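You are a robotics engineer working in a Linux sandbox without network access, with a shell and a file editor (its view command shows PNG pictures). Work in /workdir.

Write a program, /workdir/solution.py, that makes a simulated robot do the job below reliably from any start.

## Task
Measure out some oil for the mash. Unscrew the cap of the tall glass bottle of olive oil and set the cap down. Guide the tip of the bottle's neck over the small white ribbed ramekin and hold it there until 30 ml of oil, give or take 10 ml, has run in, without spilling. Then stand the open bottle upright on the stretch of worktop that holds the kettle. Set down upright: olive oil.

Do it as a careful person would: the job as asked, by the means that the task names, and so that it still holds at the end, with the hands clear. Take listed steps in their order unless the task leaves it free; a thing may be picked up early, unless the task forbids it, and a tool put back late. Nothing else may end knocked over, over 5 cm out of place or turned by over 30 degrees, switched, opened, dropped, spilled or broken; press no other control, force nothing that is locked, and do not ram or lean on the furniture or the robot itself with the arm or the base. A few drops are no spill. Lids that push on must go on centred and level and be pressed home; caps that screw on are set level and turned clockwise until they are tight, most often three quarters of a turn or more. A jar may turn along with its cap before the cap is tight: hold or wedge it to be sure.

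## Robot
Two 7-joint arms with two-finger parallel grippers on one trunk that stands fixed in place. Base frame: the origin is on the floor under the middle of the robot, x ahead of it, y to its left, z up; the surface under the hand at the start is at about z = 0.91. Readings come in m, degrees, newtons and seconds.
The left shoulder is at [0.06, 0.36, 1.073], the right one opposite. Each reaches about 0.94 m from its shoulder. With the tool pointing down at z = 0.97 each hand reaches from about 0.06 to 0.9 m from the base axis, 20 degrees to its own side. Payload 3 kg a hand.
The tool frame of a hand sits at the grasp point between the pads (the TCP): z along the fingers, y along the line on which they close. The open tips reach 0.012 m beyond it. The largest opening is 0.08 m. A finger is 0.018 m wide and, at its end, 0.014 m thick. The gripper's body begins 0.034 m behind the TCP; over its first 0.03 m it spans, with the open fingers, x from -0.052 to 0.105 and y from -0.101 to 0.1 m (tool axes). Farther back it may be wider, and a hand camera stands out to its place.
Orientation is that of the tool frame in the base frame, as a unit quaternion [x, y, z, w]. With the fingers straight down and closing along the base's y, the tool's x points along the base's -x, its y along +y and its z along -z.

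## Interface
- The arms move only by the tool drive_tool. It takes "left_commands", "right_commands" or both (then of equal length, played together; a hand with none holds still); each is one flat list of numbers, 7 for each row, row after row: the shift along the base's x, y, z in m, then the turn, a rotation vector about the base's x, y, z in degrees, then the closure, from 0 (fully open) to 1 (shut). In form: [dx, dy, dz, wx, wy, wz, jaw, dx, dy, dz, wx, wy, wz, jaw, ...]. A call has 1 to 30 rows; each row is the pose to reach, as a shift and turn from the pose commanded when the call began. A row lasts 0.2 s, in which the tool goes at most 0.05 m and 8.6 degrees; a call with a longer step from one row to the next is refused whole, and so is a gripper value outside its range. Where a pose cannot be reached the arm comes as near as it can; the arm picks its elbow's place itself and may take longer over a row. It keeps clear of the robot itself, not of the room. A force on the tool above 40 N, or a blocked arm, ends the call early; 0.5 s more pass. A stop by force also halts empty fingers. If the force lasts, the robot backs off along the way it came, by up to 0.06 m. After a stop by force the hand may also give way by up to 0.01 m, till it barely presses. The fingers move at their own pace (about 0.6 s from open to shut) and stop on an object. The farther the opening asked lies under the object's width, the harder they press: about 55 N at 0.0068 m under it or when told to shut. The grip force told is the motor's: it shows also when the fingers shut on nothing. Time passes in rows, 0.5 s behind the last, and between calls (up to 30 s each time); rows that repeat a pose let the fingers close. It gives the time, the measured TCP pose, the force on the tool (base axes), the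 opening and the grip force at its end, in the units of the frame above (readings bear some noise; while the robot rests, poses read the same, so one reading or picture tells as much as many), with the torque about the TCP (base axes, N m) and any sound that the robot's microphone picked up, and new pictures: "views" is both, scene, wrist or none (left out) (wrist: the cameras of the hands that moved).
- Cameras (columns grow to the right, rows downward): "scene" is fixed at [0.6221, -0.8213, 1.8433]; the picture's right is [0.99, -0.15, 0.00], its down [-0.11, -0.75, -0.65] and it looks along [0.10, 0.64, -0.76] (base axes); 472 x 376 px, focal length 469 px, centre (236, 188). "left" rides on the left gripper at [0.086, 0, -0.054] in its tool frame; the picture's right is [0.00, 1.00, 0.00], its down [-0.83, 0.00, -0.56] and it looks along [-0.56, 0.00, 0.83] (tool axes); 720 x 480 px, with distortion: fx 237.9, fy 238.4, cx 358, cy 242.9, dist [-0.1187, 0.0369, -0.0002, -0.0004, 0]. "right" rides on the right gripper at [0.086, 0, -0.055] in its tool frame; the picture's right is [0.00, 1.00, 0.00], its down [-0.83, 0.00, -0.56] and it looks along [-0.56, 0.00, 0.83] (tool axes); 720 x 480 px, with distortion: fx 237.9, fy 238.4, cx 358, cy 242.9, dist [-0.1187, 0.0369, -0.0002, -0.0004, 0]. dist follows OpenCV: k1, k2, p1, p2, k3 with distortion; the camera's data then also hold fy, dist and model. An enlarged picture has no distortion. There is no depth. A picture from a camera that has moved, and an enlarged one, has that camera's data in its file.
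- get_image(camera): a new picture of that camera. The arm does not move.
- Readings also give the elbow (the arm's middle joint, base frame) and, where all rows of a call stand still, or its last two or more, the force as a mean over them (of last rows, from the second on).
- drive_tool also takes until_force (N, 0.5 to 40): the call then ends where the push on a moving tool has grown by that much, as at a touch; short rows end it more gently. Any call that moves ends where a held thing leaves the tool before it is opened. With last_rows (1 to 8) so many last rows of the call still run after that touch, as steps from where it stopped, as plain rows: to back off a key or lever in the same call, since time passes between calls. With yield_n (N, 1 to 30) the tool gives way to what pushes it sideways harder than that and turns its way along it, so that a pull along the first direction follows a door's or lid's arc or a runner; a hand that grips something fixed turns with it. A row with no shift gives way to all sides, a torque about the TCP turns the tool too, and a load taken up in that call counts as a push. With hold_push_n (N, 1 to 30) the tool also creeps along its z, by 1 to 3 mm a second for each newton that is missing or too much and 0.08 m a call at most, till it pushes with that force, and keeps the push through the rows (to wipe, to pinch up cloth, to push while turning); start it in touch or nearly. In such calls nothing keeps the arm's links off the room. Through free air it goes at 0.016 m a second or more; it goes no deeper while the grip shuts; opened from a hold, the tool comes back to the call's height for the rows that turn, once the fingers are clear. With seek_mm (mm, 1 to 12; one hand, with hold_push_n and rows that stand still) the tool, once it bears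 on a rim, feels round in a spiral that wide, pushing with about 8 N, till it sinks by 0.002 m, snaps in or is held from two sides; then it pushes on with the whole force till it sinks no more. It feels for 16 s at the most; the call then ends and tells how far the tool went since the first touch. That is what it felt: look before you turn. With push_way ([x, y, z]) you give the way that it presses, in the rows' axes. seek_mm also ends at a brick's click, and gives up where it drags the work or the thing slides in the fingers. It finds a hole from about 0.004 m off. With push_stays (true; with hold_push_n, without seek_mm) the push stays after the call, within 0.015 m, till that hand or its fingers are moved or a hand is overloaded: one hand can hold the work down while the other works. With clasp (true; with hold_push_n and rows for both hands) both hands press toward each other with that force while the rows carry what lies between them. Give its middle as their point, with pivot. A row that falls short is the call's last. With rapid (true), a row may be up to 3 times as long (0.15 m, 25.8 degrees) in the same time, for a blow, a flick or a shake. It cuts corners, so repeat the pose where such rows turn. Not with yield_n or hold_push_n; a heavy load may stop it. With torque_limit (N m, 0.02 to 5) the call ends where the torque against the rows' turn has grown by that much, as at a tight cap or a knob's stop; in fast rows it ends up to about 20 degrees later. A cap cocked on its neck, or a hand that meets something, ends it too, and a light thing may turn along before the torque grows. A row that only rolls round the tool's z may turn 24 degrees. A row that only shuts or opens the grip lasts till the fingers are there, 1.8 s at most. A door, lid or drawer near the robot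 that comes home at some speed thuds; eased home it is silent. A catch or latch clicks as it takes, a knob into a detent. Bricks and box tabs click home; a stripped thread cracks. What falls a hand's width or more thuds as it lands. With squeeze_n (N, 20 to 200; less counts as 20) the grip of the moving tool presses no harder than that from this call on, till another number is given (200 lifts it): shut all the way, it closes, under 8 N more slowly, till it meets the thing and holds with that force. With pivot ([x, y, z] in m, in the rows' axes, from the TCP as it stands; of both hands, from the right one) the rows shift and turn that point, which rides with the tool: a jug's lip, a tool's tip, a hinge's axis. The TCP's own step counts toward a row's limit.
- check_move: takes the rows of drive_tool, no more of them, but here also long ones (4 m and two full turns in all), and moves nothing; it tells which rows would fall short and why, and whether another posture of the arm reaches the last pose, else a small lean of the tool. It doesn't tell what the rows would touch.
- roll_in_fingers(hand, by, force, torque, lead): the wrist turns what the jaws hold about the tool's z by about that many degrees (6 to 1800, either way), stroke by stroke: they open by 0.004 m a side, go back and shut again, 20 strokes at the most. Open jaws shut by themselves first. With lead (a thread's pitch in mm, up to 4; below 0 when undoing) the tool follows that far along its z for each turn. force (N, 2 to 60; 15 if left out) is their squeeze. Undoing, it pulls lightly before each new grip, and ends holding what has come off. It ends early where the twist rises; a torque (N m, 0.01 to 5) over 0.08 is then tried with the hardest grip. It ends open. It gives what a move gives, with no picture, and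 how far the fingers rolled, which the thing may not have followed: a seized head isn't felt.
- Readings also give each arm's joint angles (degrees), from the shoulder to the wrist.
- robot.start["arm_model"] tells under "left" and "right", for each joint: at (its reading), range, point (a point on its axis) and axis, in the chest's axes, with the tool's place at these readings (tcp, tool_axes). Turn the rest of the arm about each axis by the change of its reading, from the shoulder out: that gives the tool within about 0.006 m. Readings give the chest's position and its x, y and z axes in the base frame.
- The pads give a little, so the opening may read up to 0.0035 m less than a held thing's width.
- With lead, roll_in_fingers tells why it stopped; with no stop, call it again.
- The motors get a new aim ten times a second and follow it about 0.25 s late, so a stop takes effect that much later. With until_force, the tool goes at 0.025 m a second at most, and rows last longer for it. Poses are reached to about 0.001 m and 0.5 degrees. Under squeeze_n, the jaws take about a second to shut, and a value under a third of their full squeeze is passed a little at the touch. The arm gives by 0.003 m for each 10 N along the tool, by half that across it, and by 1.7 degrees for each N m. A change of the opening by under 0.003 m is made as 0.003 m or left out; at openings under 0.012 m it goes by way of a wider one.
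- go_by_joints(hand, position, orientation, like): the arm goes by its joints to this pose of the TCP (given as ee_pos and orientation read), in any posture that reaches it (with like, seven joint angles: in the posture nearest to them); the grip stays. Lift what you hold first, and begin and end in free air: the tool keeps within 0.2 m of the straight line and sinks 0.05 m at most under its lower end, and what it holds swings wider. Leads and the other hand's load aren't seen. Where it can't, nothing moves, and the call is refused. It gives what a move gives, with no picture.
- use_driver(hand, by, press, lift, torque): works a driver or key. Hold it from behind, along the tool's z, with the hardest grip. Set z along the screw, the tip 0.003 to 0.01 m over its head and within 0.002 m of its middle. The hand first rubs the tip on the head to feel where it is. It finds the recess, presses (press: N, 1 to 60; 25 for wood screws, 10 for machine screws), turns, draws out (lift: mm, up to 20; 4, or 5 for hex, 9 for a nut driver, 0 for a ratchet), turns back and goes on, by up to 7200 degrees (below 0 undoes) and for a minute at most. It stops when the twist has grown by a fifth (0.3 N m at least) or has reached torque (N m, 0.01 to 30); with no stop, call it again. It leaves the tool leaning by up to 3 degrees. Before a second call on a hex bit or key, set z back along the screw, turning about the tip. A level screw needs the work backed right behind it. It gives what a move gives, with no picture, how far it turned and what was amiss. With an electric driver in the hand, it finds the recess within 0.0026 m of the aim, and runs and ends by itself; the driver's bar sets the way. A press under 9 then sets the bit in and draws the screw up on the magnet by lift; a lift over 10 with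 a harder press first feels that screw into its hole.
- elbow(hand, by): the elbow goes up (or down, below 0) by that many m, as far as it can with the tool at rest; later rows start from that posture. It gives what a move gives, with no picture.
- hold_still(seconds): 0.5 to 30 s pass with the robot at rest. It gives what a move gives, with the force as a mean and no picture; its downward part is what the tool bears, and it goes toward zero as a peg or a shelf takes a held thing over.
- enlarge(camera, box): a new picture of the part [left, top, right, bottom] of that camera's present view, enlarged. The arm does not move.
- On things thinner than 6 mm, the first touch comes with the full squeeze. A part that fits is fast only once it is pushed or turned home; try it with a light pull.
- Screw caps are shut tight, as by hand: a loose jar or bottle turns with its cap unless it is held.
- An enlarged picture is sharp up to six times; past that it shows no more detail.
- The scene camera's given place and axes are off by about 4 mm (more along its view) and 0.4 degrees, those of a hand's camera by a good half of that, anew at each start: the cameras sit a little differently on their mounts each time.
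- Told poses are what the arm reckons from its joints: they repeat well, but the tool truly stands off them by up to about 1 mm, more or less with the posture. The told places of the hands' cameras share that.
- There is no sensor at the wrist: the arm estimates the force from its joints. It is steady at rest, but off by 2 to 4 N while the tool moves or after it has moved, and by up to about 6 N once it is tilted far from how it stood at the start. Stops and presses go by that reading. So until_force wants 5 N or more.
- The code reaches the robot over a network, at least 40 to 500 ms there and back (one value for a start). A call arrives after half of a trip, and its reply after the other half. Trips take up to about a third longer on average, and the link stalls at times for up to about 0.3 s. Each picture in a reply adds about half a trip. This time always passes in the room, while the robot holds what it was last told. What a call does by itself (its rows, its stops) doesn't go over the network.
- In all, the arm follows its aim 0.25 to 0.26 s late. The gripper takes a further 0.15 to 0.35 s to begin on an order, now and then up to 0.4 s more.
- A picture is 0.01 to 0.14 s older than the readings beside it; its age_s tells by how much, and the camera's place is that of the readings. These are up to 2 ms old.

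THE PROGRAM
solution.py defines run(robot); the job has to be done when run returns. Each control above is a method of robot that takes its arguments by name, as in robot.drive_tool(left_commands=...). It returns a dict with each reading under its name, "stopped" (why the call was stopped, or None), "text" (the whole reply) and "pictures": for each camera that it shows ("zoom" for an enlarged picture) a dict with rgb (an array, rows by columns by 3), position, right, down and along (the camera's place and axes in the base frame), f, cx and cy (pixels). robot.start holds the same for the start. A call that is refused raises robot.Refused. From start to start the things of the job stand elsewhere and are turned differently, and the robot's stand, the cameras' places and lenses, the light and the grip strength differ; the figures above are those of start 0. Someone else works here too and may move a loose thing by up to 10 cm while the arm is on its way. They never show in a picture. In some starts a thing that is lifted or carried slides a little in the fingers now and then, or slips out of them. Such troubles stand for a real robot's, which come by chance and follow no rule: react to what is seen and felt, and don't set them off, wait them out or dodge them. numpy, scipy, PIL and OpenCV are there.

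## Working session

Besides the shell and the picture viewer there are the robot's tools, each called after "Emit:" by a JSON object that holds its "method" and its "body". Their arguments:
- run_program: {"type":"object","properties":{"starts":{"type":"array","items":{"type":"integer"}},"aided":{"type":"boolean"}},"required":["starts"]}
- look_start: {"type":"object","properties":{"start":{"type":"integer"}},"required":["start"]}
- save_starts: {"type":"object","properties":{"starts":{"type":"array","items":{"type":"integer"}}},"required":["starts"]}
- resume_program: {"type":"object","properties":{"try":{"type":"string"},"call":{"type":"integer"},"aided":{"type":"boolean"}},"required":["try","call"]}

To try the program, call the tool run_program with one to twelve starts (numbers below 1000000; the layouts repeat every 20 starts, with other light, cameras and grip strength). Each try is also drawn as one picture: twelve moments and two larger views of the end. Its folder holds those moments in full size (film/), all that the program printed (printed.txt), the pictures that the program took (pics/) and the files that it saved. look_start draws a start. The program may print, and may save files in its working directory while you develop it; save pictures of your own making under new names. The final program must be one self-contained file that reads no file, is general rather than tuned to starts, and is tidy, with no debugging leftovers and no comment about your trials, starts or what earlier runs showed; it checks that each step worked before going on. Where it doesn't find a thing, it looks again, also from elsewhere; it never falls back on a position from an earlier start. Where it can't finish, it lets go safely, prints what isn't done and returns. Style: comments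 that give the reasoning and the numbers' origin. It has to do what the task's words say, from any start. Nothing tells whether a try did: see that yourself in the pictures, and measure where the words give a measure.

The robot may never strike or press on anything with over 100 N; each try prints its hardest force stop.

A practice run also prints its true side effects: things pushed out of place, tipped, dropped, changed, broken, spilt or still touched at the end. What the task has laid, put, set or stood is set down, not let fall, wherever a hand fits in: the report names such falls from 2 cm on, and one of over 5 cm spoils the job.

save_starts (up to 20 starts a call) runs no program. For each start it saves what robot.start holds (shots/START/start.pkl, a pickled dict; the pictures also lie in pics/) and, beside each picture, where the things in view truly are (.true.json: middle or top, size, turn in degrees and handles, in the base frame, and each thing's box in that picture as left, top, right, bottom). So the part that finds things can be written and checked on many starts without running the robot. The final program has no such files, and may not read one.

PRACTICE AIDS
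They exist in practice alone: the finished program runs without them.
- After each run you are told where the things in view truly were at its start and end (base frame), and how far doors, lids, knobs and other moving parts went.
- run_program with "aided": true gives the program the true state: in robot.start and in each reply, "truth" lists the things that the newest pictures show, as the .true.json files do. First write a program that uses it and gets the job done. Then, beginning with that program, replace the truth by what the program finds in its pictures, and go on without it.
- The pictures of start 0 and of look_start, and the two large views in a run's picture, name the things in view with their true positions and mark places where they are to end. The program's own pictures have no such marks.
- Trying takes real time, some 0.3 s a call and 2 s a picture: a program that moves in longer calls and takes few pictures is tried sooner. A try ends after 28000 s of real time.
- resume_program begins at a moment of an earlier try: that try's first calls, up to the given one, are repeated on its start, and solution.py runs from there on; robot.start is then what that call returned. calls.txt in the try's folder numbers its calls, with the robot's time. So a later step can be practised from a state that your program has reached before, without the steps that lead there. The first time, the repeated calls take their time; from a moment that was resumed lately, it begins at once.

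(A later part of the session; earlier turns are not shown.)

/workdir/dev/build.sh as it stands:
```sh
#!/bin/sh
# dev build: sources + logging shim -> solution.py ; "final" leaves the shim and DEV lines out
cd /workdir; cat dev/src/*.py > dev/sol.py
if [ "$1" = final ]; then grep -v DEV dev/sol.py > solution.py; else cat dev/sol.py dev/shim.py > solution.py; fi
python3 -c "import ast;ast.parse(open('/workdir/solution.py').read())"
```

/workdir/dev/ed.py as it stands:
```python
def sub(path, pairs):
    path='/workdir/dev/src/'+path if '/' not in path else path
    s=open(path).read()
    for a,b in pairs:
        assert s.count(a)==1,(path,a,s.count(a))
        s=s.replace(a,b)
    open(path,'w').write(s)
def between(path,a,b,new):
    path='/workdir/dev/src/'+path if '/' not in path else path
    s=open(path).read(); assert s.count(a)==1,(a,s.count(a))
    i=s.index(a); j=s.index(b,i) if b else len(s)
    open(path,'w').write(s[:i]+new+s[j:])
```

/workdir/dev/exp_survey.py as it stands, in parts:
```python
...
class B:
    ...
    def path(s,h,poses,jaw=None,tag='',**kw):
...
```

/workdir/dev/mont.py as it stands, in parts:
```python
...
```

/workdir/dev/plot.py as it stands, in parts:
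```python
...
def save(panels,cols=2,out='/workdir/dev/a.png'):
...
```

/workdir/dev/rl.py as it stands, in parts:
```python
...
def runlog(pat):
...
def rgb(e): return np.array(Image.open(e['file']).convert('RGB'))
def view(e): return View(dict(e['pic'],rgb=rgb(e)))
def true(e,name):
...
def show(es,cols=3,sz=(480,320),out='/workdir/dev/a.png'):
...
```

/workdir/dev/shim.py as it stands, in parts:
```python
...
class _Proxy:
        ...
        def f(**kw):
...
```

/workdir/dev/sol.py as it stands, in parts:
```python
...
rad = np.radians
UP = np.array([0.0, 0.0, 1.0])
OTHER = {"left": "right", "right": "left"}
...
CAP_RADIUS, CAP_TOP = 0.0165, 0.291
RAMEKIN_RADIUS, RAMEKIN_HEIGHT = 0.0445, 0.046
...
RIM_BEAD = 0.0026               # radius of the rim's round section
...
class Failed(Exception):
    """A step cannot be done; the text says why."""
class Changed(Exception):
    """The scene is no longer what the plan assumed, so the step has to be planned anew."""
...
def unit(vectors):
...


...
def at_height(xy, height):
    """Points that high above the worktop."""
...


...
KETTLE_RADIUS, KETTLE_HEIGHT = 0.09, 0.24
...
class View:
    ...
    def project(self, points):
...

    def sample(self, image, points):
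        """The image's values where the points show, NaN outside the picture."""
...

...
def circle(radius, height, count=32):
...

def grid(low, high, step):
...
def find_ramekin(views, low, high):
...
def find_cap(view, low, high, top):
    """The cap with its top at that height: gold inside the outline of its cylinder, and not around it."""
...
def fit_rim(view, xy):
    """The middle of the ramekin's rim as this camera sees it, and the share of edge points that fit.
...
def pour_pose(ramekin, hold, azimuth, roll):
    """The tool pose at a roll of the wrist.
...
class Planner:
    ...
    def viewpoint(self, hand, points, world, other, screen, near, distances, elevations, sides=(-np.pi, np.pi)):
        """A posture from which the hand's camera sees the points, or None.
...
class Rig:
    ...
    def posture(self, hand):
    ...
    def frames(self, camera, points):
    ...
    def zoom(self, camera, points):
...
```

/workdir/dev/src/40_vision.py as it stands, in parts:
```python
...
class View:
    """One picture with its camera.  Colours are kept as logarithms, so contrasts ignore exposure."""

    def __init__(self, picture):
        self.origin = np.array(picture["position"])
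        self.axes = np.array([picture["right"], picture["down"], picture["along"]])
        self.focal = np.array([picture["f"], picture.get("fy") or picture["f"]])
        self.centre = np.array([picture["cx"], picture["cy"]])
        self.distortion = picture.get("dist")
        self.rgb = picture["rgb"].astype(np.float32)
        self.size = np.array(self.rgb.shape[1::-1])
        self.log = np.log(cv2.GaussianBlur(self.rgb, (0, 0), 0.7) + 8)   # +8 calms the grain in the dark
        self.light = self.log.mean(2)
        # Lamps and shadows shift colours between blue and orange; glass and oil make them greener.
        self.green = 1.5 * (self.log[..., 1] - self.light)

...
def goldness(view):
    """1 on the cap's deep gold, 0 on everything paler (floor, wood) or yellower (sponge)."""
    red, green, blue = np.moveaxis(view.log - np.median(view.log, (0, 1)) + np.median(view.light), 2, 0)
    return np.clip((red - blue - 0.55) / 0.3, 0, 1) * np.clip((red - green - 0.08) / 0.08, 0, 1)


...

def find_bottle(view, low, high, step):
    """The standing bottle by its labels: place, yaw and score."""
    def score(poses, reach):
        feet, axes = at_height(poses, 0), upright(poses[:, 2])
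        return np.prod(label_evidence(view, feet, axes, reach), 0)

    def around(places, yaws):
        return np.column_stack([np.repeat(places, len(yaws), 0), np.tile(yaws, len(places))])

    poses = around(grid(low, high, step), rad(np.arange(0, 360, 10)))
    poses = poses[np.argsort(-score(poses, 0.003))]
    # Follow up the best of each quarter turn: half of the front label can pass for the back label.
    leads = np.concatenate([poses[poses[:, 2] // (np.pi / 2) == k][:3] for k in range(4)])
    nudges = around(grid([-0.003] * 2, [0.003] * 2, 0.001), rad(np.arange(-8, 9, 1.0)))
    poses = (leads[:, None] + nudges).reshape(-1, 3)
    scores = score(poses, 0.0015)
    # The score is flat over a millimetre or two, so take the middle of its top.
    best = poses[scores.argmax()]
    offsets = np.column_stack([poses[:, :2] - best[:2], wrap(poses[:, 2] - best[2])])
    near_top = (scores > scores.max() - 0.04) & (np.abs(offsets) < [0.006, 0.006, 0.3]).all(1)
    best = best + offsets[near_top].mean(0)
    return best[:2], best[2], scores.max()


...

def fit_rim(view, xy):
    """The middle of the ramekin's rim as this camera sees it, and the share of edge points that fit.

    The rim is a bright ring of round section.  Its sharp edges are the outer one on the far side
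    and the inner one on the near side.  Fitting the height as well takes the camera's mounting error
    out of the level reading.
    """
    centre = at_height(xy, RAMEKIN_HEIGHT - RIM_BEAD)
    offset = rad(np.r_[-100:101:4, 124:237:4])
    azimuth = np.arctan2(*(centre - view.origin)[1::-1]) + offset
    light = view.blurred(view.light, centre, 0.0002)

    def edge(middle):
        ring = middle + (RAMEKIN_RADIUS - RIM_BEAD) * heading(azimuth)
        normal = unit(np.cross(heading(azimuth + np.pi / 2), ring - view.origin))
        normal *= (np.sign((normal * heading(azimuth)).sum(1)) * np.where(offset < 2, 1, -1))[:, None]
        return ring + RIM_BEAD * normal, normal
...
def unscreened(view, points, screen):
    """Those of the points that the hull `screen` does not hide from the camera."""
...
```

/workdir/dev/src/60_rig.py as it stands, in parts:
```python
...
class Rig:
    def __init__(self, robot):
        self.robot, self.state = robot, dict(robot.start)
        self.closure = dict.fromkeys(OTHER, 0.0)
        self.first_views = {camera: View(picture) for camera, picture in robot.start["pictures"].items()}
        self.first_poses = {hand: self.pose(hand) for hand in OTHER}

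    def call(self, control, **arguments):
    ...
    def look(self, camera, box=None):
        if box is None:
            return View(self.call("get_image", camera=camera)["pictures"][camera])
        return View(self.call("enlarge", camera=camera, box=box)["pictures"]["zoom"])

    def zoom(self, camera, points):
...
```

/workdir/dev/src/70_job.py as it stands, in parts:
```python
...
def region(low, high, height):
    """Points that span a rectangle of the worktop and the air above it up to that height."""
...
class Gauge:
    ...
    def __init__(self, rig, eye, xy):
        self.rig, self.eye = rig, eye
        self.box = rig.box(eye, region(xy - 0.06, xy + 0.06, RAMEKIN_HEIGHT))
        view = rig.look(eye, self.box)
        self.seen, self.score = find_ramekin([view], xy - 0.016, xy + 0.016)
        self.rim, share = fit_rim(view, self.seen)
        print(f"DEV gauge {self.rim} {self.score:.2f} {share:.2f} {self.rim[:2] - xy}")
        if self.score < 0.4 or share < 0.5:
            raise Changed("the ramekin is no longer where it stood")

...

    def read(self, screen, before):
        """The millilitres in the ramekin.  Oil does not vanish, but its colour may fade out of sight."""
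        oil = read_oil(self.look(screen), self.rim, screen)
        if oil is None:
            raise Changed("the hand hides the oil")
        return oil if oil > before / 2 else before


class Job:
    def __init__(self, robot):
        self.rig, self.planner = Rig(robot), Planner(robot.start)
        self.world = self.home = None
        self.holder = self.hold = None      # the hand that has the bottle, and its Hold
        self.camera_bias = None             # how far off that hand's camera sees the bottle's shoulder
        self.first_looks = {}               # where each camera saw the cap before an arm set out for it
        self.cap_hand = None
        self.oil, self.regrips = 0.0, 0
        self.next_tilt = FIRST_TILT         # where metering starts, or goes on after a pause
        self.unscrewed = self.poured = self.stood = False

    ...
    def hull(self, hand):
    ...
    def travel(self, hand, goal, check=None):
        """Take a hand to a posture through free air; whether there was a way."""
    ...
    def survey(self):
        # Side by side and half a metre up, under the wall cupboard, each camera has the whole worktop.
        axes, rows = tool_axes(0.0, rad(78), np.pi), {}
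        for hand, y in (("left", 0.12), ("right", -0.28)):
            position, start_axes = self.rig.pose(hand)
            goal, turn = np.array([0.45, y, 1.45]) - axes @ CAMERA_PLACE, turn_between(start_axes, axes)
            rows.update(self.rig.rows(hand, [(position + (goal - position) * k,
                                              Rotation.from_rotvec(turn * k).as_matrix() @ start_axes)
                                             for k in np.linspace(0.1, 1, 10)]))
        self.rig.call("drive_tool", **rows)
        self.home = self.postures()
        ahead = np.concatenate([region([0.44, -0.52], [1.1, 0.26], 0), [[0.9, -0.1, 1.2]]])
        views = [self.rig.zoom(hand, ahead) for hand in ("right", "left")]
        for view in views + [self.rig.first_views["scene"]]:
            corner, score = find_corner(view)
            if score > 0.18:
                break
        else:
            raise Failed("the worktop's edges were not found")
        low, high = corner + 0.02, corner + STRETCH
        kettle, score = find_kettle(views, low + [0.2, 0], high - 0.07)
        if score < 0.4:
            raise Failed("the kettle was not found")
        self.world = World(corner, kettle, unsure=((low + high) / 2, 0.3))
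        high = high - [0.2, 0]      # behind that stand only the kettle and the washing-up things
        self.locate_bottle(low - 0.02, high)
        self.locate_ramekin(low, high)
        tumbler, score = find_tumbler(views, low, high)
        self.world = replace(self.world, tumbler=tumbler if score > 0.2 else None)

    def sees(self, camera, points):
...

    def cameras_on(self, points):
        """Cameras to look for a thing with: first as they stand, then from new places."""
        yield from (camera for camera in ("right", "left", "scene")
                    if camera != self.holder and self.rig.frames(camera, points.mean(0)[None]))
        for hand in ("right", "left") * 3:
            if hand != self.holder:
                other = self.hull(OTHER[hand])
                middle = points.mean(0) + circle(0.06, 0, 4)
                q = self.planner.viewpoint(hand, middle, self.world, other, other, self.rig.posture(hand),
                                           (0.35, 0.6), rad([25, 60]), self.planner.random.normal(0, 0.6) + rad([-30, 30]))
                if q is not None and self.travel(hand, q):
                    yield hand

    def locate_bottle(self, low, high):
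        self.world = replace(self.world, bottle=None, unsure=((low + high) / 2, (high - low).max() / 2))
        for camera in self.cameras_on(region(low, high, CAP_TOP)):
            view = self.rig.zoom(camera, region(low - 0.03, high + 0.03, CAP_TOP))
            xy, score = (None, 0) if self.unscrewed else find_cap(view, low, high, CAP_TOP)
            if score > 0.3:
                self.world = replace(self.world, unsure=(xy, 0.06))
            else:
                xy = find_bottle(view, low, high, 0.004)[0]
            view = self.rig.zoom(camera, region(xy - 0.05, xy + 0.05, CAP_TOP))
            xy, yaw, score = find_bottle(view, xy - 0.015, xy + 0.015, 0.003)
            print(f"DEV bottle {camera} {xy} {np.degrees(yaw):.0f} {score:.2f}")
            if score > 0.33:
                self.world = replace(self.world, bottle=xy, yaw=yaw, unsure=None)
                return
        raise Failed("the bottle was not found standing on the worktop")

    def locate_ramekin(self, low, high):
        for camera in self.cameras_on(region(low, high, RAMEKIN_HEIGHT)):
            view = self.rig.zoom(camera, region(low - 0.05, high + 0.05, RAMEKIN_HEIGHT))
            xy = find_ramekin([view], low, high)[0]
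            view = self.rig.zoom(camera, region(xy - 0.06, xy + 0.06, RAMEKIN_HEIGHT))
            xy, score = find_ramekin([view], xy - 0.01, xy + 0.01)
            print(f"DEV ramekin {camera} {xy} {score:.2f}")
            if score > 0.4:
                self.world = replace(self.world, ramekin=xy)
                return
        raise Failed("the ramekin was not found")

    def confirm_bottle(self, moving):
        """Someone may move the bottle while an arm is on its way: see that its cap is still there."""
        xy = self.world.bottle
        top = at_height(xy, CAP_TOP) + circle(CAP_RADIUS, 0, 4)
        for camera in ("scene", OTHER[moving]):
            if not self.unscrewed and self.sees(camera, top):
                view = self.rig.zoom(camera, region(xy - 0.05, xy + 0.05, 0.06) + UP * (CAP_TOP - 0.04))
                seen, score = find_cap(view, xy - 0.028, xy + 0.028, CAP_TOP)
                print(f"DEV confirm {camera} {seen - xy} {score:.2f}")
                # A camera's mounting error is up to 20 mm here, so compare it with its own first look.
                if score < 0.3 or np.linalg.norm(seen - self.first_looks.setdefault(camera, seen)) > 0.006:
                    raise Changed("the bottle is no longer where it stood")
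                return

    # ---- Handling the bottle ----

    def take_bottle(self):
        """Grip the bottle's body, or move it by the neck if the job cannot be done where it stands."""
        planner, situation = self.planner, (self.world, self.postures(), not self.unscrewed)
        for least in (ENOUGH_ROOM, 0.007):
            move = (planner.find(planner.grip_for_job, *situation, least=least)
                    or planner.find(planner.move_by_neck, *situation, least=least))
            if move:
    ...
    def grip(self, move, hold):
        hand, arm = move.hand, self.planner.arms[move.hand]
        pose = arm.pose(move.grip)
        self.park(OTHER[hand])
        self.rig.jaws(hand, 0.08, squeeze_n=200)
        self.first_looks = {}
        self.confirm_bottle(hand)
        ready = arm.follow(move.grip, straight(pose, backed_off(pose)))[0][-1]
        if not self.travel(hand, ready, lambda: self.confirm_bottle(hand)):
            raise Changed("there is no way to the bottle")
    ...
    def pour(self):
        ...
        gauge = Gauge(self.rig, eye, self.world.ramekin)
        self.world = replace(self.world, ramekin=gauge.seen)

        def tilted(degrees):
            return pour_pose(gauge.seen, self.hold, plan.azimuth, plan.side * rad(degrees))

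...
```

```bash
cd /workdir; python3 dev/sum.py 026 | cut -c1-420 | awk '!/^  #[0-9]+ ANEW: the bottle is no longer/ || c++<6'; grep -E "DEV confirm" runs/026_start10/log.txt | head -8;  grep -E "DEV confirm" runs/026_start11/log.txt | head -8; grep -E "DEV (confirm|bottle)|^#.*(go_by)|Plan" runs/026_start8/log.txt | cut -c1-130 | head -40
```

```text
== 026_start1 cpu 2.6 conf 0.7 bot:r:0.75 ram:r:0.87 centre:7mm:0.58 bias:2,1:0.50 cap:0.48 cap:0.72 cap:0.53 gauge:0.92/0.95 stood:0mm:0.64 
  #151 Done: 27 ml of oil are in the ramekin, and the open bottle stands on the worktop.
  hold h 0.120..0.121 pitch -0..0 score>=0.43  oil |93.8° 2 8 11 13 16 17 21 22 23 23 25 26 27 27 =26.9
== 026_start4 cpu 5.4 conf 0.85 bot:r:0.85 ram:r:0.88 centre:14mm:0.20 stood:1mm:0.28 
  #39 ANEW: the bottle now stands where there is room to work. bot:r:0.90 ram:r:0.88 centre:6mm:0.63 bias:0,-1:0.51 cap:0.41 cap:0.76 cap:0.60 gauge:0.79/0.72 stood:1mm:0.69 
  #176 Done: 31 ml of oil are in the ramekin, and the open bottle stands on the worktop.
  hold h 0.120..0.121 pitch -0..1 score>=0.39  oil |95.0° 6 12 18 24 26 30 =30.9
== 026_start5 cpu 3.9 conf 0.93 bot:r:0.81 ram:r:0.82 centre:2mm:0.47 bias:4,0:0.49 cap:0.40 cap:0.74 cap:0.64 gauge:0.80/0.99 gauge look [0.0002 0.0003] 0.84 0.0032 
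  #62 ANEW: the ramekin has been moved. ram:r:0.84 gauge:0.80/0.99 gauge look [ 0.0002 -0.0006] 0.81 0.0028 
  #87 ANEW: the ramekin has been moved. ram:r:0.82 gauge:0.75/0.97 stood:1mm:0.51 
  #185 Done: 28 ml of oil are in the ramekin, and the open bottle stands on the worktop.
  hold h 0.119..0.122 pitch -1..-0 score>=0.35  oil |94.4° 6 11 15 19 22 26 29 =28.3
== 026_start8 cpu 4.8 conf 0 bot:r:0.14 bot:l:0.16 bot:s:0.16 bot:r:0.10 bot:l:0.08 bot:r:0.03 bot:l:0.29 bot:r:0.32 bot:l:0.30 
  #37 Giving up: the bottle was not found standing on the worktop. 
  #43 Not done: unscrewing the cap; setting the cap down; measuring the oil (0 ml so far); standing the bottle.
== 026_start10 cpu 24.8 conf 0.16 bot:r:0.73 ram:r:0.54 
  #9 ANEW: the bottle is no longer where it stood. bot:r:0.74 ram:r:0.55 
  #15 ANEW: the bottle is no longer where it stood. bot:r:0.74 ram:r:0.54 
  #21 ANEW: the bottle is no longer where it stood. bot:r:0.74 ram:r:0.54 
  #27 ANEW: the bottle is no longer where it stood. bot:r:0.74 ram:r:0.54 
  #33 ANEW: the bottle is no longer where it stood. bot:r:0.74 ram:r:0.54 
  #39 ANEW: the bottle is no longer where it stood. bot:r:0.74 ram:r:0.55 
  #157 Giving up: the scene kept changing. 
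  #157 Not done: unscrewing the cap; setting the cap down; measuring the oil (0 ml so far); standing the bottle.
== 026_start11 cpu 2.5 conf 0.18 bot:r:0.19 bot:l:0.89 ram:r:0.64 
  #209 Giving up: the scene kept changing. 
  #209 Not done: unscrewing the cap; setting the cap down; measuring the oil (0 ml so far); standing the bottle.
DEV confirm scene [0.    0.009] 0.17
DEV confirm scene [ 0.003 -0.01 ] 0.20
DEV confirm scene [ 0.006 -0.017] 0.19
DEV confirm scene [ 0.005 -0.017] 0.19
DEV confirm scene [ 0.005 -0.017] 0.18
DEV confirm scene [-0.001  0.008] 0.16
DEV confirm scene [0.    0.009] 0.16
DEV confirm scene [ 0.003 -0.01 ] 0.20
DEV confirm scene [ 0.009 -0.009] 0.19
DEV confirm scene [ 0.012 -0.008] 0.18
DEV confirm scene [0.002 0.007] 0.20
DEV confirm scene [0.002 0.007] 0.21
DEV confirm scene [0.002 0.007] 0.20
DEV confirm scene [0.002 0.007] 0.20
DEV confirm scene [0.002 0.007] 0.20
DEV confirm scene [0.002 0.007] 0.21
DEV bottle right [ 0.4992 -0.117 ] 65 0.14
DEV bottle left [ 0.5046 -0.1389] 120 0.16
DEV bottle scene [ 0.4886 -0.1251] 337 0.16
#10 6.5 cameras_on/travel/hop go_by r [0.4953, -0.2187, 1.4753] F[-0.1, -0.4, 0.2] gap 0.0800 q[23, -19, -1, 86, -8, 89, 8] dq 1.1
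DEV bottle right [ 0.4991 -0.1211] 7 0.10
#13 8.7 cameras_on/travel/hop go_by l [0.5443, 0.0519, 1.3604] F[-0.9, 1.1, 0.1] gap 0.0800 q[29, -1, 6, 81, -7, 86, 55] dq 1.6
#14 10.1 cameras_on/travel/hop go_by l [0.5228, -0.0113, 1.301] F[1.9, 1.7, -0.3] gap 0.0800 q[31, -4, 10, 94, -7, 72, 83] dq 2.6
DEV bottle left [ 0.5188 -0.1319] 299 0.08
#17 12.7 cameras_on/travel/hop go_by r [0.4919, -0.3425, 1.491] F[-0.9, -0.2, 0.5] gap 0.0800 q[13, -22, -8, 85, 0, 92, 48] dq 1.9
#18 14.7 cameras_on/travel/hop go_by r [0.5184, -0.1834, 1.4178] F[-0.3, 0.8, -0.3] gap 0.0800 q[23, -19, 1, 95, -8, 80, 65] dq 0.
DEV bottle right [ 0.507  -0.1288] 344 0.03
#21 21.5 cameras_on/travel/hop go_by l [0.522, 0.1532, 1.3079] F[-0.2, -0.7, -1.4] gap 0.0800 q[31, -18, 1, 109, -23, 76, 48] dq 0
#22 23.3 cameras_on/travel/hop go_by l [0.4892, 0.3099, 1.3002] F[-0.9, -1.0, -0.1] gap 0.0800 q[30, -32, -7, 123, -38, 80, 14] dq
#23 25.0 cameras_on/travel/hop go_by l [0.4382, 0.4375, 1.2678] F[-0.2, -0.3, -1.4] gap 0.0800 q[31, -46, -16, 137, -55, 84, -20] 
#24 26.9 cameras_on/travel/hop go_by l [0.4969, 0.1368, 1.3101] F[-0.2, 1.3, 1.3] gap 0.0800 q[32, -19, 16, 123, -72, 84, -29] dq 
#25 29.3 cameras_on/travel/hop go_by l [0.3714, -0.1878, 1.2317] F[1.1, -0.8, 0.9] gap 0.0800 q[36, 8, 44, 109, -89, 84, -37] dq 1
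#26 30.8 cameras_on/travel/hop go_by l [0.3817, -0.255, 1.2416] F[1.5, 0.8, 1.0] gap 0.0800 q[37, 23, 51, 94, -99, 91, -70] dq 0.3
#27 32.4 cameras_on/travel/hop go_by l [0.4168, -0.2933, 1.2323] F[-0.7, 0.6, 1.2] gap 0.0800 q[40, 37, 54, 79, -106, 97, -102] dq
#28 33.9 cameras_on/travel/hop go_by l [0.4772, -0.2987, 1.1894] F[-0.4, 1.3, 1.8] gap 0.0800 q[42, 51, 57, 64, -112, 102, -133] d
DEV bottle left [ 0.8547 -0.1978] 344 0.29
#31 40.2 cameras_on/travel/hop go_by r [0.5245, -0.444, 1.3263] F[-1.5, 0.2, -0.2] gap 0.0800 q[29, -27, -41, 109, 20, 81, 36] dq 
DEV bottle right [ 0.854  -0.2008] 339 0.32
#34 45.7 cameras_on/travel/hop go_by l [0.5274, -0.2165, 1.2837] F[0.4, 1.4, 0.7] gap 0.0800 q[37, 47, 62, 50, -100, 108, -111] dq
#35 47.7 cameras_on/travel/hop go_by l [0.4335, -0.2818, 1.3111] F[-0.1, 0.5, 0.8] gap 0.0800 q[40, 39, 60, 66, -106, 100, -111] d
DEV bottle left [ 0.503  -0.1177] 6 0.30
#38 50.6 park/travel/hop go_by l [0.5012, -0.1833, 1.3024] F[-1.1, 1.0, -0.2] gap 0.0800 q[38, 28, 42, 67, -79, 99, -76] dq 3.0
#39 52.2 park/travel/hop go_by l [0.5423, -0.0729, 1.3175] F[0.0, 0.3, -0.5] gap 0.0800 q[33, 20, 31, 67, -56, 100, -42] dq 0.4
#40 53.8 park/travel/hop go_by l [0.5554, 0.029, 1.3528] F[-0.6, 1.5, -1.1] gap 0.0800 q[28, 11, 19, 68, -31, 101, -7] dq 2.3
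#41 55.4 park/travel/hop go_by l [0.5453, 0.1203, 1.4138] F[1.3, -0.5, -1.6] gap 0.0800 q[18, 1, 11, 69, -6, 100, 28] dq 8.7
#42 57.0 park/travel/hop go_by r [0.5341, -0.3618, 1.3851] F[-0.6, 0.4, -0.9] gap 0.0800 q[15, -18, -17, 95, 10, 89, 22] dq 1.3
#43 58.4 park/travel/hop go_by r [0.5459, -0.2803, 1.4154] F[-0.3, 0.2, 0.0] gap 0.0800 q[5, -10, 5, 81, -1, 97, 9] dq 0.1
```

```bash
cd /workdir; cat > /tmp/r.py <<'E'
import sys; sys.path.insert(0,'dev')
from rl import *
A=runlog('026_start8'); B=runlog('026_start10'); C=runlog('026_start11')
es=A[:8]+[e for e in B if e['who'][-1]=='confirm_bottle'][:1]+[e for e in C if e['who'][-1]=='confirm_bottle'][:1]+C[2:4]
show(es,4,(360,270))
E
python3 /tmp/r.py
```

```text
(no output)
```

View /workdir/dev/a.png

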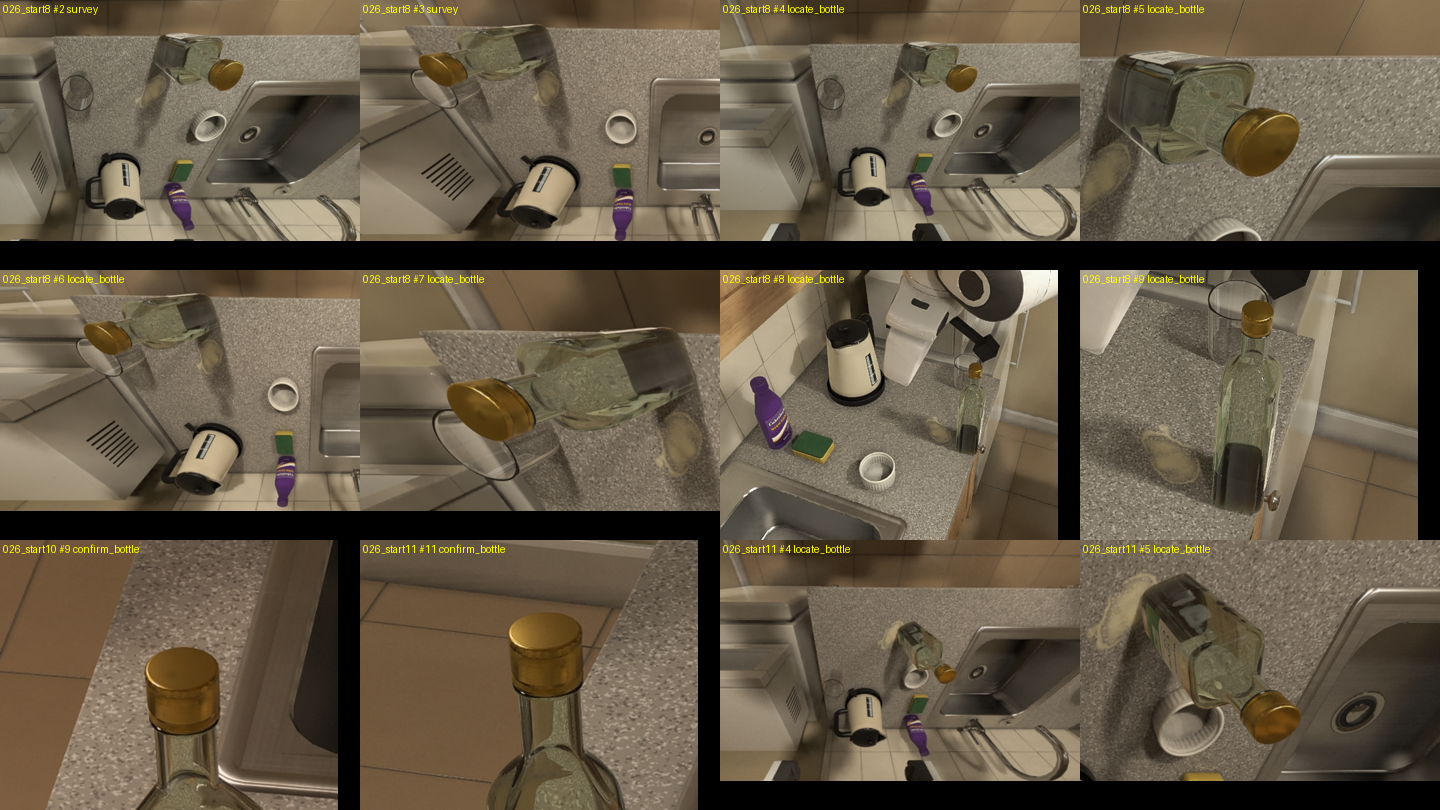

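```bash
cd /workdir; cat > /tmp/r.py <<'E'
import sys; sys.path.insert(0,'dev')
from rl import *
for r in ['026_start1','026_start4','026_start5','026_start8','026_start10','026_start11','025_start9','025_start2']:
    L=runlog(r); yw=true(L[0],'right kitchen unit worktop')['top'][1]; P=at_height(grid([.5,yw-.24],[.82,yw+.25],.005),0)
    S={}; C={}
    for e in L[:60]:
        if e['who'][-1] in('has_slid',): continue
        v=view(e); s=v.sample(v.log,P); ok=np.isfinite(s[:,0])
        if ok.mean()>.25: m=np.median(s[ok][:,[0]]-s[ok],0); S.setdefault(e['camera'],[]).append(m[1:])
        t=true(e,'lid')
        if t and e['who'][-1] in('confirm_bottle','look_at_cap','locate_bottle'):
            c=v.sample(v.log,np.array(t['centre'])+np.concatenate([circle(.005,z,8) for z in(-.004,0,.004)])); 
            if np.isfinite(c).all(): C.setdefault(e['camera'],[]).append(np.median(c[:,[0]]-c,0)[1:])
    for k in S:
        a=np.array(S[k]); c=np.array(C.get(k,[[np.nan]*2]))-a[0]
        print(r,k,'grey r-g %.2f..%.2f r-b %.2f..%.2f'%(a[:,0].min(),a[:,0].max(),a[:,1].min(),a[:,1].max()),' cap-grey r-g %.2f..%.2f r-b %.2f..%.2f'%(c[:,0].min(),c[:,0].max(),c[:,1].min(),c[:,1].max()))
L=runlog('026_start5'); show([e for e in L if e['n'] in (59,62,84,87) and e['kind']=='zoom']+[e for e in L if e['who'][-1]=='__init__'][:2],3,(480,320))
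E
python3 /tmp/r.py
```

```text
026_start1 right grey r-g 0.10..0.11 r-b 0.26..0.27  cap-grey r-g 0.29..0.31 r-b 1.19..1.23
026_start1 left grey r-g 0.11..0.11 r-b 0.27..0.28  cap-grey r-g 0.29..0.30 r-b 1.18..1.23
026_start4 right grey r-g 0.08..0.10 r-b 0.20..0.26  cap-grey r-g -0.08..0.30 r-b 0.04..1.20
026_start4 left grey r-g 0.07..0.10 r-b 0.23..0.24  cap-grey r-g nan..nan r-b nan..nan
026_start4 scene grey r-g 0.15..0.15 r-b 0.33..0.34  cap-grey r-g 0.19..0.23 r-b 0.95..1.04
026_start5 right grey r-g 0.09..0.10 r-b 0.26..0.28  cap-grey r-g 0.15..0.24 r-b 0.81..1.11
026_start5 left grey r-g 0.08..0.09 r-b 0.28..0.29  cap-grey r-g nan..nan r-b nan..nan
026_start8 right grey r-g 0.06..0.07 r-b 0.21..0.22  cap-grey r-g 0.22..0.27 r-b 1.02..1.14
026_start8 left grey r-g 0.10..0.10 r-b 0.26..0.29  cap-grey r-g 0.03..0.24 r-b 0.10..1.08
026_start8 scene grey r-g 0.07..0.07 r-b 0.21..0.22  cap-grey r-g 0.21..0.21 r-b 1.00..1.00
026_start10 right grey r-g 0.09..0.09 r-b 0.23..0.24  cap-grey r-g 0.29..0.30 r-b 1.16..1.20
026_start10 left grey r-g 0.10..0.10 r-b 0.24..0.24  cap-grey r-g nan..nan r-b nan..nan
026_start11 right grey r-g 0.10..0.11 r-b 0.26..0.27  cap-grey r-g 0.29..0.31 r-b 1.19..1.23
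026_start11 left grey r-g 0.11..0.11 r-b 0.27..0.28  cap-grey r-g 0.29..0.30 r-b 1.18..1.23
025_start9 right grey r-g 0.10..0.12 r-b 0.30..0.32  cap-grey r-g 0.21..0.21 r-b 0.99..1.01
025_start9 left grey r-g 0.03..0.05 r-b 0.15..0.21  cap-grey r-g -0.00..0.27 r-b 0.01..1.18
025_start2 right grey r-g 0.10..0.12 r-b 0.28..0.35  cap-grey r-g 0.19..0.32 r-b 0.94..1.27
025_start2 left grey r-g 0.13..0.15 r-b 0.34..0.36  cap-grey r-g 0.22..0.22 r-b 1.06..1.07
```

View /workdir/dev/a.png

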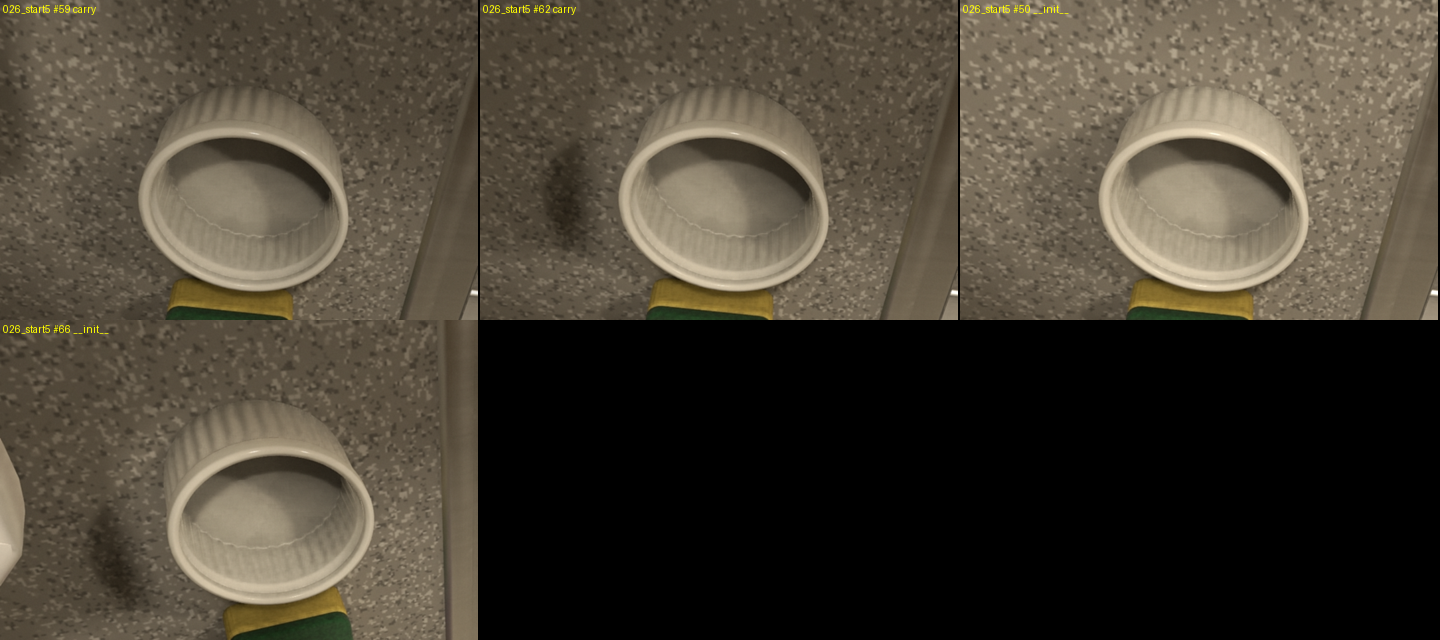

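```bash
cd /workdir; cat > /tmp/r.py <<'E'
import sys; sys.path.insert(0,'dev')
from rl import *
L=runlog('026_start5'); E={e['n']:e for e in L if e['kind']=='zoom'}
v=view(E[50]); xy=np.array([.765,.094]); seen,sc=find_ramekin([v],xy-.016,xy+.016); ims=[]
for n in (50,62):
    v=view(E[n]); rim,share=fit_rim(v,seen); print(seen,rim,share)
    im=cv2.resize(rgb(E[n]),None,fx=2,fy=2)
    for c,col in ((at_height(seen,RAMEKIN_HEIGHT-RIM_BEAD),(0,0,255)),(rim,(255,0,0))):
        for p in v.project(c+circle(RAMEKIN_RADIUS-RIM_BEAD,0,80)): cv2.circle(im,tuple((2*p+.5).astype(int).tolist()),2,col,-1)
    ims.append(im[330:930,380:1100])
Image.fromarray(np.hstack(ims)).save('dev/a.png')
E
python3 /tmp/r.py
```

```text
[0.7569 0.0964] [0.7603 0.0948 0.9568] 0.9875
[0.7569 0.0964] [0.7605 0.0947 0.9567] 0.9875
```

View /workdir/dev/a.png

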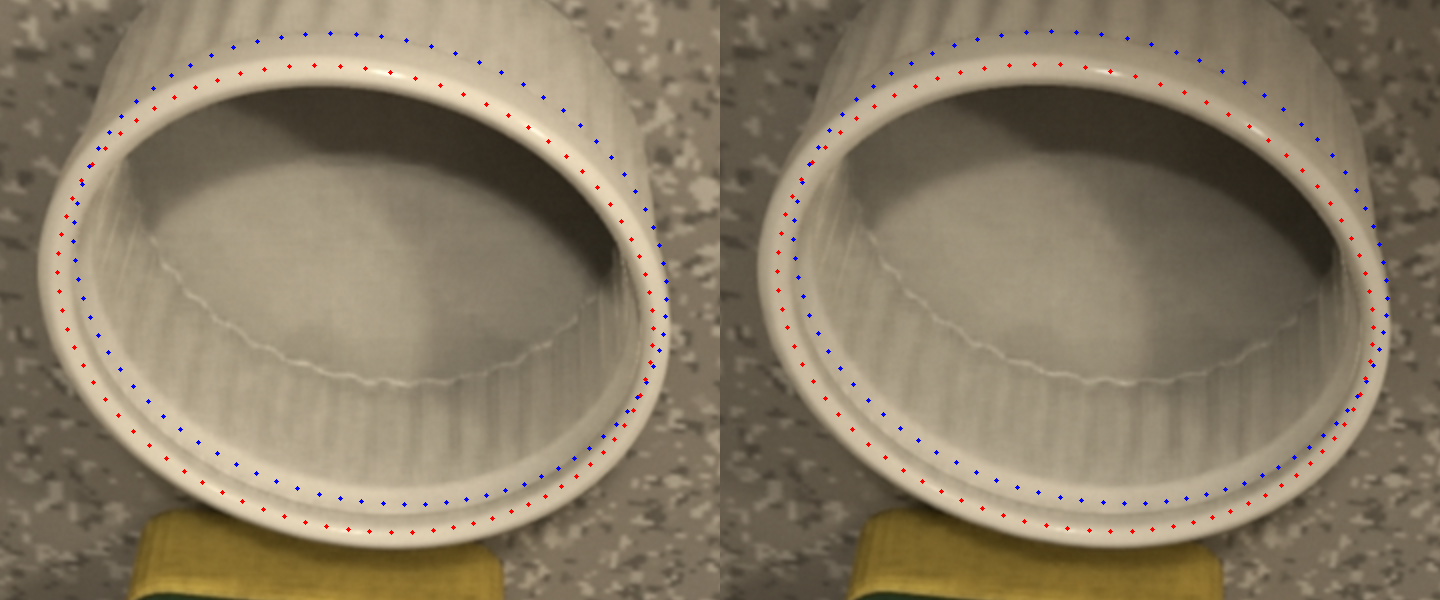

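```bash
cd /workdir; cat > /tmp/e.py <<'E'
import sys; sys.path.insert(0,'dev')
from ed import *
V='40_vision.py'; J='70_job.py'; R='60_rig.py'
sub(V,[('def fit_rim(view, xy):','def fit_rim(view, centre):'),
('''    centre = at_height(xy, RAMEKIN_HEIGHT - RIM_BEAD)
    offset = rad''','''    offset = rad'''),
('''    def __init__(self, picture):
''','''    def __init__(self, picture, grey=None):
        self.grey = grey        # the worktop's colour in this camera, which tells its colour cast
'''),
('''    """1 on the cap's deep gold, 0 on everything paler (floor, wood) or yellower (sponge)."""
    red, green, blue = np.moveaxis(view.log - np.median(view.log, (0, 1)) + np.median(view.light), 2, 0)
''','''    """1 on the cap's deep gold, 0 on everything paler (floor, wood) or yellower (sponge)."""
    red, green, blue = np.moveaxis(view.log - view.grey, 2, 0)
'''),
('''def find_bottle(view, low, high, step):
    """The standing bottle by its labels: place, yaw and score."""''','''def find_bottle(view, places):
    """The standing bottle by its labels, at or near one of the places: place, yaw and score."""'''),
('poses = around(grid(low, high, step), rad(np.arange(0, 360, 10)))','poses = around(places, rad(np.arange(0, 360, 10)))'),
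])
sub(R,[('''        self.first_poses =''','''        self.greys = {}
        self.first_poses ='''),
('''        if box is None:
            return View(self.call("get_image", camera=camera)["pictures"][camera])
        return View(self.call("enlarge", camera=camera, box=box)["pictures"]["zoom"])
''','''        if box is None:
            return View(self.call("get_image", camera=camera)["pictures"][camera], self.greys.get(camera))
        return View(self.call("enlarge", camera=camera, box=box)["pictures"]["zoom"], self.greys.get(camera))
''')])
between(J,'        self.seen, self.score = find_ramekin([view], xy - 0.016','    def read(self, screen','''        self.ring, self.score = find_ramekin([view], xy - 0.016, xy + 0.016)
        # The ring is found to 5 mm only, which is more than the rim's fit can bridge from one start.
        starts = at_height(self.ring + grid([-0.004] * 2, [0.004] * 2, 0.004), RAMEKIN_HEIGHT - RIM_BEAD)
        self.rim, share = max((fit_rim(view, start) for start in starts), key=lambda fit: fit[1])
        sight = self.rim - view.origin
        self.place = (view.origin + sight * (starts[0] - view.origin)[2] / sight[2])[:2]
        print(f"DEV gauge {self.rim} {self.score:.2f} {share:.2f} {self.place}")
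        if self.score < 0.35 or share < 0.5:
            raise Changed("the ramekin is no longer where it stood")

    def look(self, screen):
        """A new picture, which must show the ramekin in its place unless the hull `screen` hides it."""
        view = self.rig.look(self.eye, self.box)
        if len(unscreened(view, self.rim + circle(RAMEKIN_RADIUS, 0, 30), screen)) > 20:
            # The ring tells a large move and the rim's fit a small one.
            ring, score = find_ramekin([view], self.place - 0.014, self.place + 0.014)
            shift = np.linalg.norm(np.cross(fit_rim(view, self.rim)[0] - self.rim, unit(self.rim - view.origin)))
            if score < 0.45 * self.score or np.linalg.norm(ring - self.place) > 0.01 or shift > 0.002:
                print(f"DEV gauge look {ring - self.place} {score:.2f} {shift:.4f}")
                raise Changed("the ramekin has been moved")
        return view

''')
sub(J,[('self.ring, self.score = find_ramekin([view], xy','ring, self.score = find_ramekin([view], xy'),('at_height(self.ring + grid','at_height(ring + grid'),
 ('ramekin=gauge.seen)','ramekin=gauge.place)'),('pour_pose(gauge.seen,','pour_pose(gauge.place,'),
('''        kettle, score = find_kettle''','''        for camera, view in zip(("right", "left", "scene"), views + [self.rig.first_views["scene"]]):
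            self.rig.greys[camera] = np.nanmedian(view.sample(view.log, at_height(grid(low, high, 0.01), 0)), 0)
        kettle, score = find_kettle'''),
])
E
python3 /tmp/e.py; sh dev/build.sh; cat > /tmp/r.py <<'E'
import sys,time; sys.path.insert(0,'dev')
from gb import *
for r in ('025_start4','025_start2','025_start6','025_start7','025_start8','025_start9','024_start0','024_start3','026_start1','026_start4','026_start5'):
    out=[]; ref=None
    for e in runlog(r):
        if e['who'][-1]=='__init__':
            v=view(e); t=true(e,'ramekin'); ref=None
            if not t: continue
            xy=np.array(t['centre'][:2])
            ring,sc=find_ramekin([v],xy-.016,xy+.016); starts=at_height(ring + grid([-0.004] * 2, [0.004] * 2, 0.004), RAMEKIN_HEIGHT - RIM_BEAD)
            F=[fit_rim(v,s) for s in starts]; ref,share=max(F,key=lambda f:f[1]); s=ref-v.origin; pl=(v.origin+s*(starts[0]-v.origin)[2]/s[2])[:2]
            lat=lambda p:np.linalg.norm(np.cross(p-ref,unit(s)))*1e3
            out.append([(0,share,sc,0)]); info=' '.join('%.0f:%.2f'%(lat(f[0]),f[1]) for f in F if lat(f[0])>.5)+' err %s'%((pl-xy)*1e3).round()
            out[-1].append(info)
        elif e['kind']=='zoom' and e['who'][-1] in('read','carry','tilt_to') and ref is not None:
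            v=view(e); rim,share=fit_rim(v,ref); s2,sc=find_ramekin([v],pl-.014,pl+.014)
            out[-1].insert(1,(lat(rim),share,sc,np.linalg.norm(s2-pl)*1e3))
    for o in out:
        info=o.pop(); o=np.array(o); print(r[1:],len(o),'shift %.2f share %.2f/%.2f score %.2f/%.2f ring %.1f'%(o[:,0].max(),o[0,1],o[:,1].min(),o[0,2],o[:,2].min(),o[:,3].max()),info)
E
python3 /tmp/r.py
```

```text
25_start4 4 shift 0.13 share 0.81/0.74 score 0.90/0.65 ring 7.1 5:0.41 err [-1.  0.]
25_start4 56 shift 0.27 share 0.88/0.81 score 0.67/0.64 ring 5.9 3:0.44 7:0.40 err [-1.  3.]
25_start4 42 shift 0.14 share 1.00/0.88 score 0.64/0.56 ring 4.9 5:0.50 5:0.36 6:0.35 5:0.38 4:0.39 err [-1.  2.]
25_start2 31 shift 0.49 share 0.90/0.61 score 0.96/0.69 ring 2.0 6:0.36 err [1. 1.]
25_start6 49 shift 0.15 share 0.68/0.57 score 0.46/0.38 ring 2.0 6:0.39 2:0.57 8:0.38 err [-2.  1.]
25_start7 33 shift 0.25 share 0.69/0.55 score 0.91/0.80 ring 2.0 7:0.33 err [-2. -2.]
25_start8 34 shift 0.60 share 0.72/0.56 score 0.76/0.74 ring 4.4 3:0.41 4:0.47 7:0.39 4:0.47 4:0.50 err [ 0. -7.]
25_start9 1 shift 0.00 share 0.80/0.80 score 0.63/0.63 ring 0.0 4:0.47 4:0.50 8:0.44 3:0.60 1:0.71 err [-2.  2.]
25_start9 1 shift 0.00 share 0.86/0.86 score 0.81/0.81 ring 0.0 6:0.49 7:0.49 7:0.33 3:0.55 4:0.44 err [-3.  3.]
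25_start9 30 shift 0.30 share 0.89/0.85 score 0.72/0.71 ring 4.7 4:0.47 3:0.53 7:0.45 3:0.54 err [-2.  4.]
24_start0 51 shift 0.22 share 0.84/0.71 score 0.77/0.72 ring 7.5 7:0.41 7:0.36 7:0.49 4:0.38 4:0.41 err [2. 2.]
24_start3 2 shift 0.56 share 0.97/0.91 score 0.88/0.87 ring 1.8  err [5. 1.]
24_start3 33 shift 0.12 share 0.91/0.75 score 0.89/0.71 ring 1.2 6:0.57 err [4. 0.]
26_start4 30 shift 1.01 share 0.75/0.54 score 0.78/0.59 ring 6.8 6:0.39 6:0.50 7:0.30 err [-3.  1.]
26_start5 5 shift 0.09 share 0.99/0.97 score 0.80/0.80 ring 6.2 7:0.40 3:0.61 7:0.45 7:0.45 3:0.50 3:0.46 err [-2.  1.]
26_start5 9 shift 0.09 share 0.99/0.95 score 0.80/0.70 ring 6.4 7:0.46 3:0.71 7:0.42 7:0.41 3:0.49 err [-2.  2.]
26_start5 30 shift 0.29 share 0.97/0.85 score 0.75/0.70 ring 7.2 7:0.42 7:0.53 7:0.39 3:0.42 err [-1.  1.]
```

```bash
cd /workdir; cat > /tmp/e.py <<'E'
import sys; sys.path.insert(0,'dev')
from ed import *
J='70_job.py'
between(J,'    def cameras_on(self, points):','    def locate_ramekin','''    def cameras_on(self, points):
        """Cameras to look for a thing with: first as they stand, then lower down and from all sides."""
        yield from (camera for camera in ("right", "left", "scene")
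                    if camera != self.holder and self.rig.frames(camera, points.mean(0)[None]))
        for hand, side in zip(("right", "left") * 3, (25, -25, 70, -70, 45, -45)):
            if hand != self.holder:
                other = self.hull(OTHER[hand])
                middle = at_height(self.world.unsure[0], 0.1) if self.world.unsure else points.mean(0)
                q = self.planner.viewpoint(hand, middle + circle(0.06, 0, 4), self.world, other, other,
                                           self.rig.posture(hand), (0.3, 0.55), rad([25, 48]),
                                           rad([side - 20, side + 20]))
                if q is not None and self.travel(hand, q):
                    yield hand

    def locate_bottle(self, low, high):
        self.world = replace(self.world, bottle=None, unsure=((low + high) / 2, (high - low).max() / 2))
        places = grid(low, high, 0.004)
        # The kettle's window can pass for a label.
        places = places[np.linalg.norm(places - self.world.kettle, axis=1) > KETTLE_RADIUS + 0.015]
        for camera in self.cameras_on(region(low, high, CAP_TOP)):
            view = self.rig.zoom(camera, region(low - 0.03, high + 0.03, CAP_TOP))
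            xy, score = (None, 0) if self.unscrewed else find_cap(view, low, high, CAP_TOP)
            if score > 0.3:
                self.world = replace(self.world, unsure=(xy, 0.06))
            else:
                xy = find_bottle(view, places)[0]
            view = self.rig.zoom(camera, region(xy - 0.05, xy + 0.05, CAP_TOP))
            xy, yaw, score = find_bottle(view, grid(xy - 0.015, xy + 0.015, 0.003))
            print(f"DEV bottle {camera} {xy} {np.degrees(yaw):.0f} {score:.2f}")
            if score > 0.4:
                self.world = replace(self.world, bottle=xy, yaw=yaw, unsure=None)
                return
        raise Failed("the bottle was not found standing on the worktop")

''')
between(J,'    def confirm_bottle','    # ---- Handling the bottle','''    def glance_at_cap(self, camera):
        """Where that camera sees the cap of the standing bottle, or None."""
        xy = self.world.bottle
        view = self.rig.zoom(camera, region(xy - 0.05, xy + 0.05, 0.06) + UP * (CAP_TOP - 0.04))
        seen, score = find_cap(view, xy - 0.028, xy + 0.028, CAP_TOP)
        print(f"DEV confirm {camera} {seen - xy} {score:.2f}")
        return seen if score > 0.3 else None

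    def guard(self, moving):
        """A check that the bottle is still in its place: it may be moved while an arm is on its way."""
        top = at_height(self.world.bottle, CAP_TOP) + circle(CAP_RADIUS, 0, 4)
        # A camera's mounting error is up to 20 mm here, so each is compared with its own first look.
        first = {camera: self.glance_at_cap(camera) for camera in ("scene", OTHER[moving])
                 if not self.unscrewed and self.sees(camera, top)}

        def check():
            for camera, before in first.items():
                if before is not None and self.sees(camera, top):
                    seen = self.glance_at_cap(camera)
                    if seen is None or np.linalg.norm(seen - before) > 0.008:
                        raise Changed("the bottle is no longer where it stood")
                    return
        return check

''')
sub(J,[('''        self.first_looks = {}               # where each camera saw the cap before an arm set out for it
''',''),('''        self.first_looks = {}
        self.confirm_bottle(hand)
''','''        check_bottle = self.guard(hand)
'''),('lambda: self.confirm_bottle(hand)','check_bottle'),('        self.confirm_bottle(hand)\n','        check_bottle()\n')])
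E
python3 /tmp/e.py; sh dev/build.sh
sed -i 's/^def view(e): .*/def view(e,grey=None): return View(dict(e["pic"],rgb=rgb(e)),grey)/' dev/rl.py
```

```text
(no output)
```

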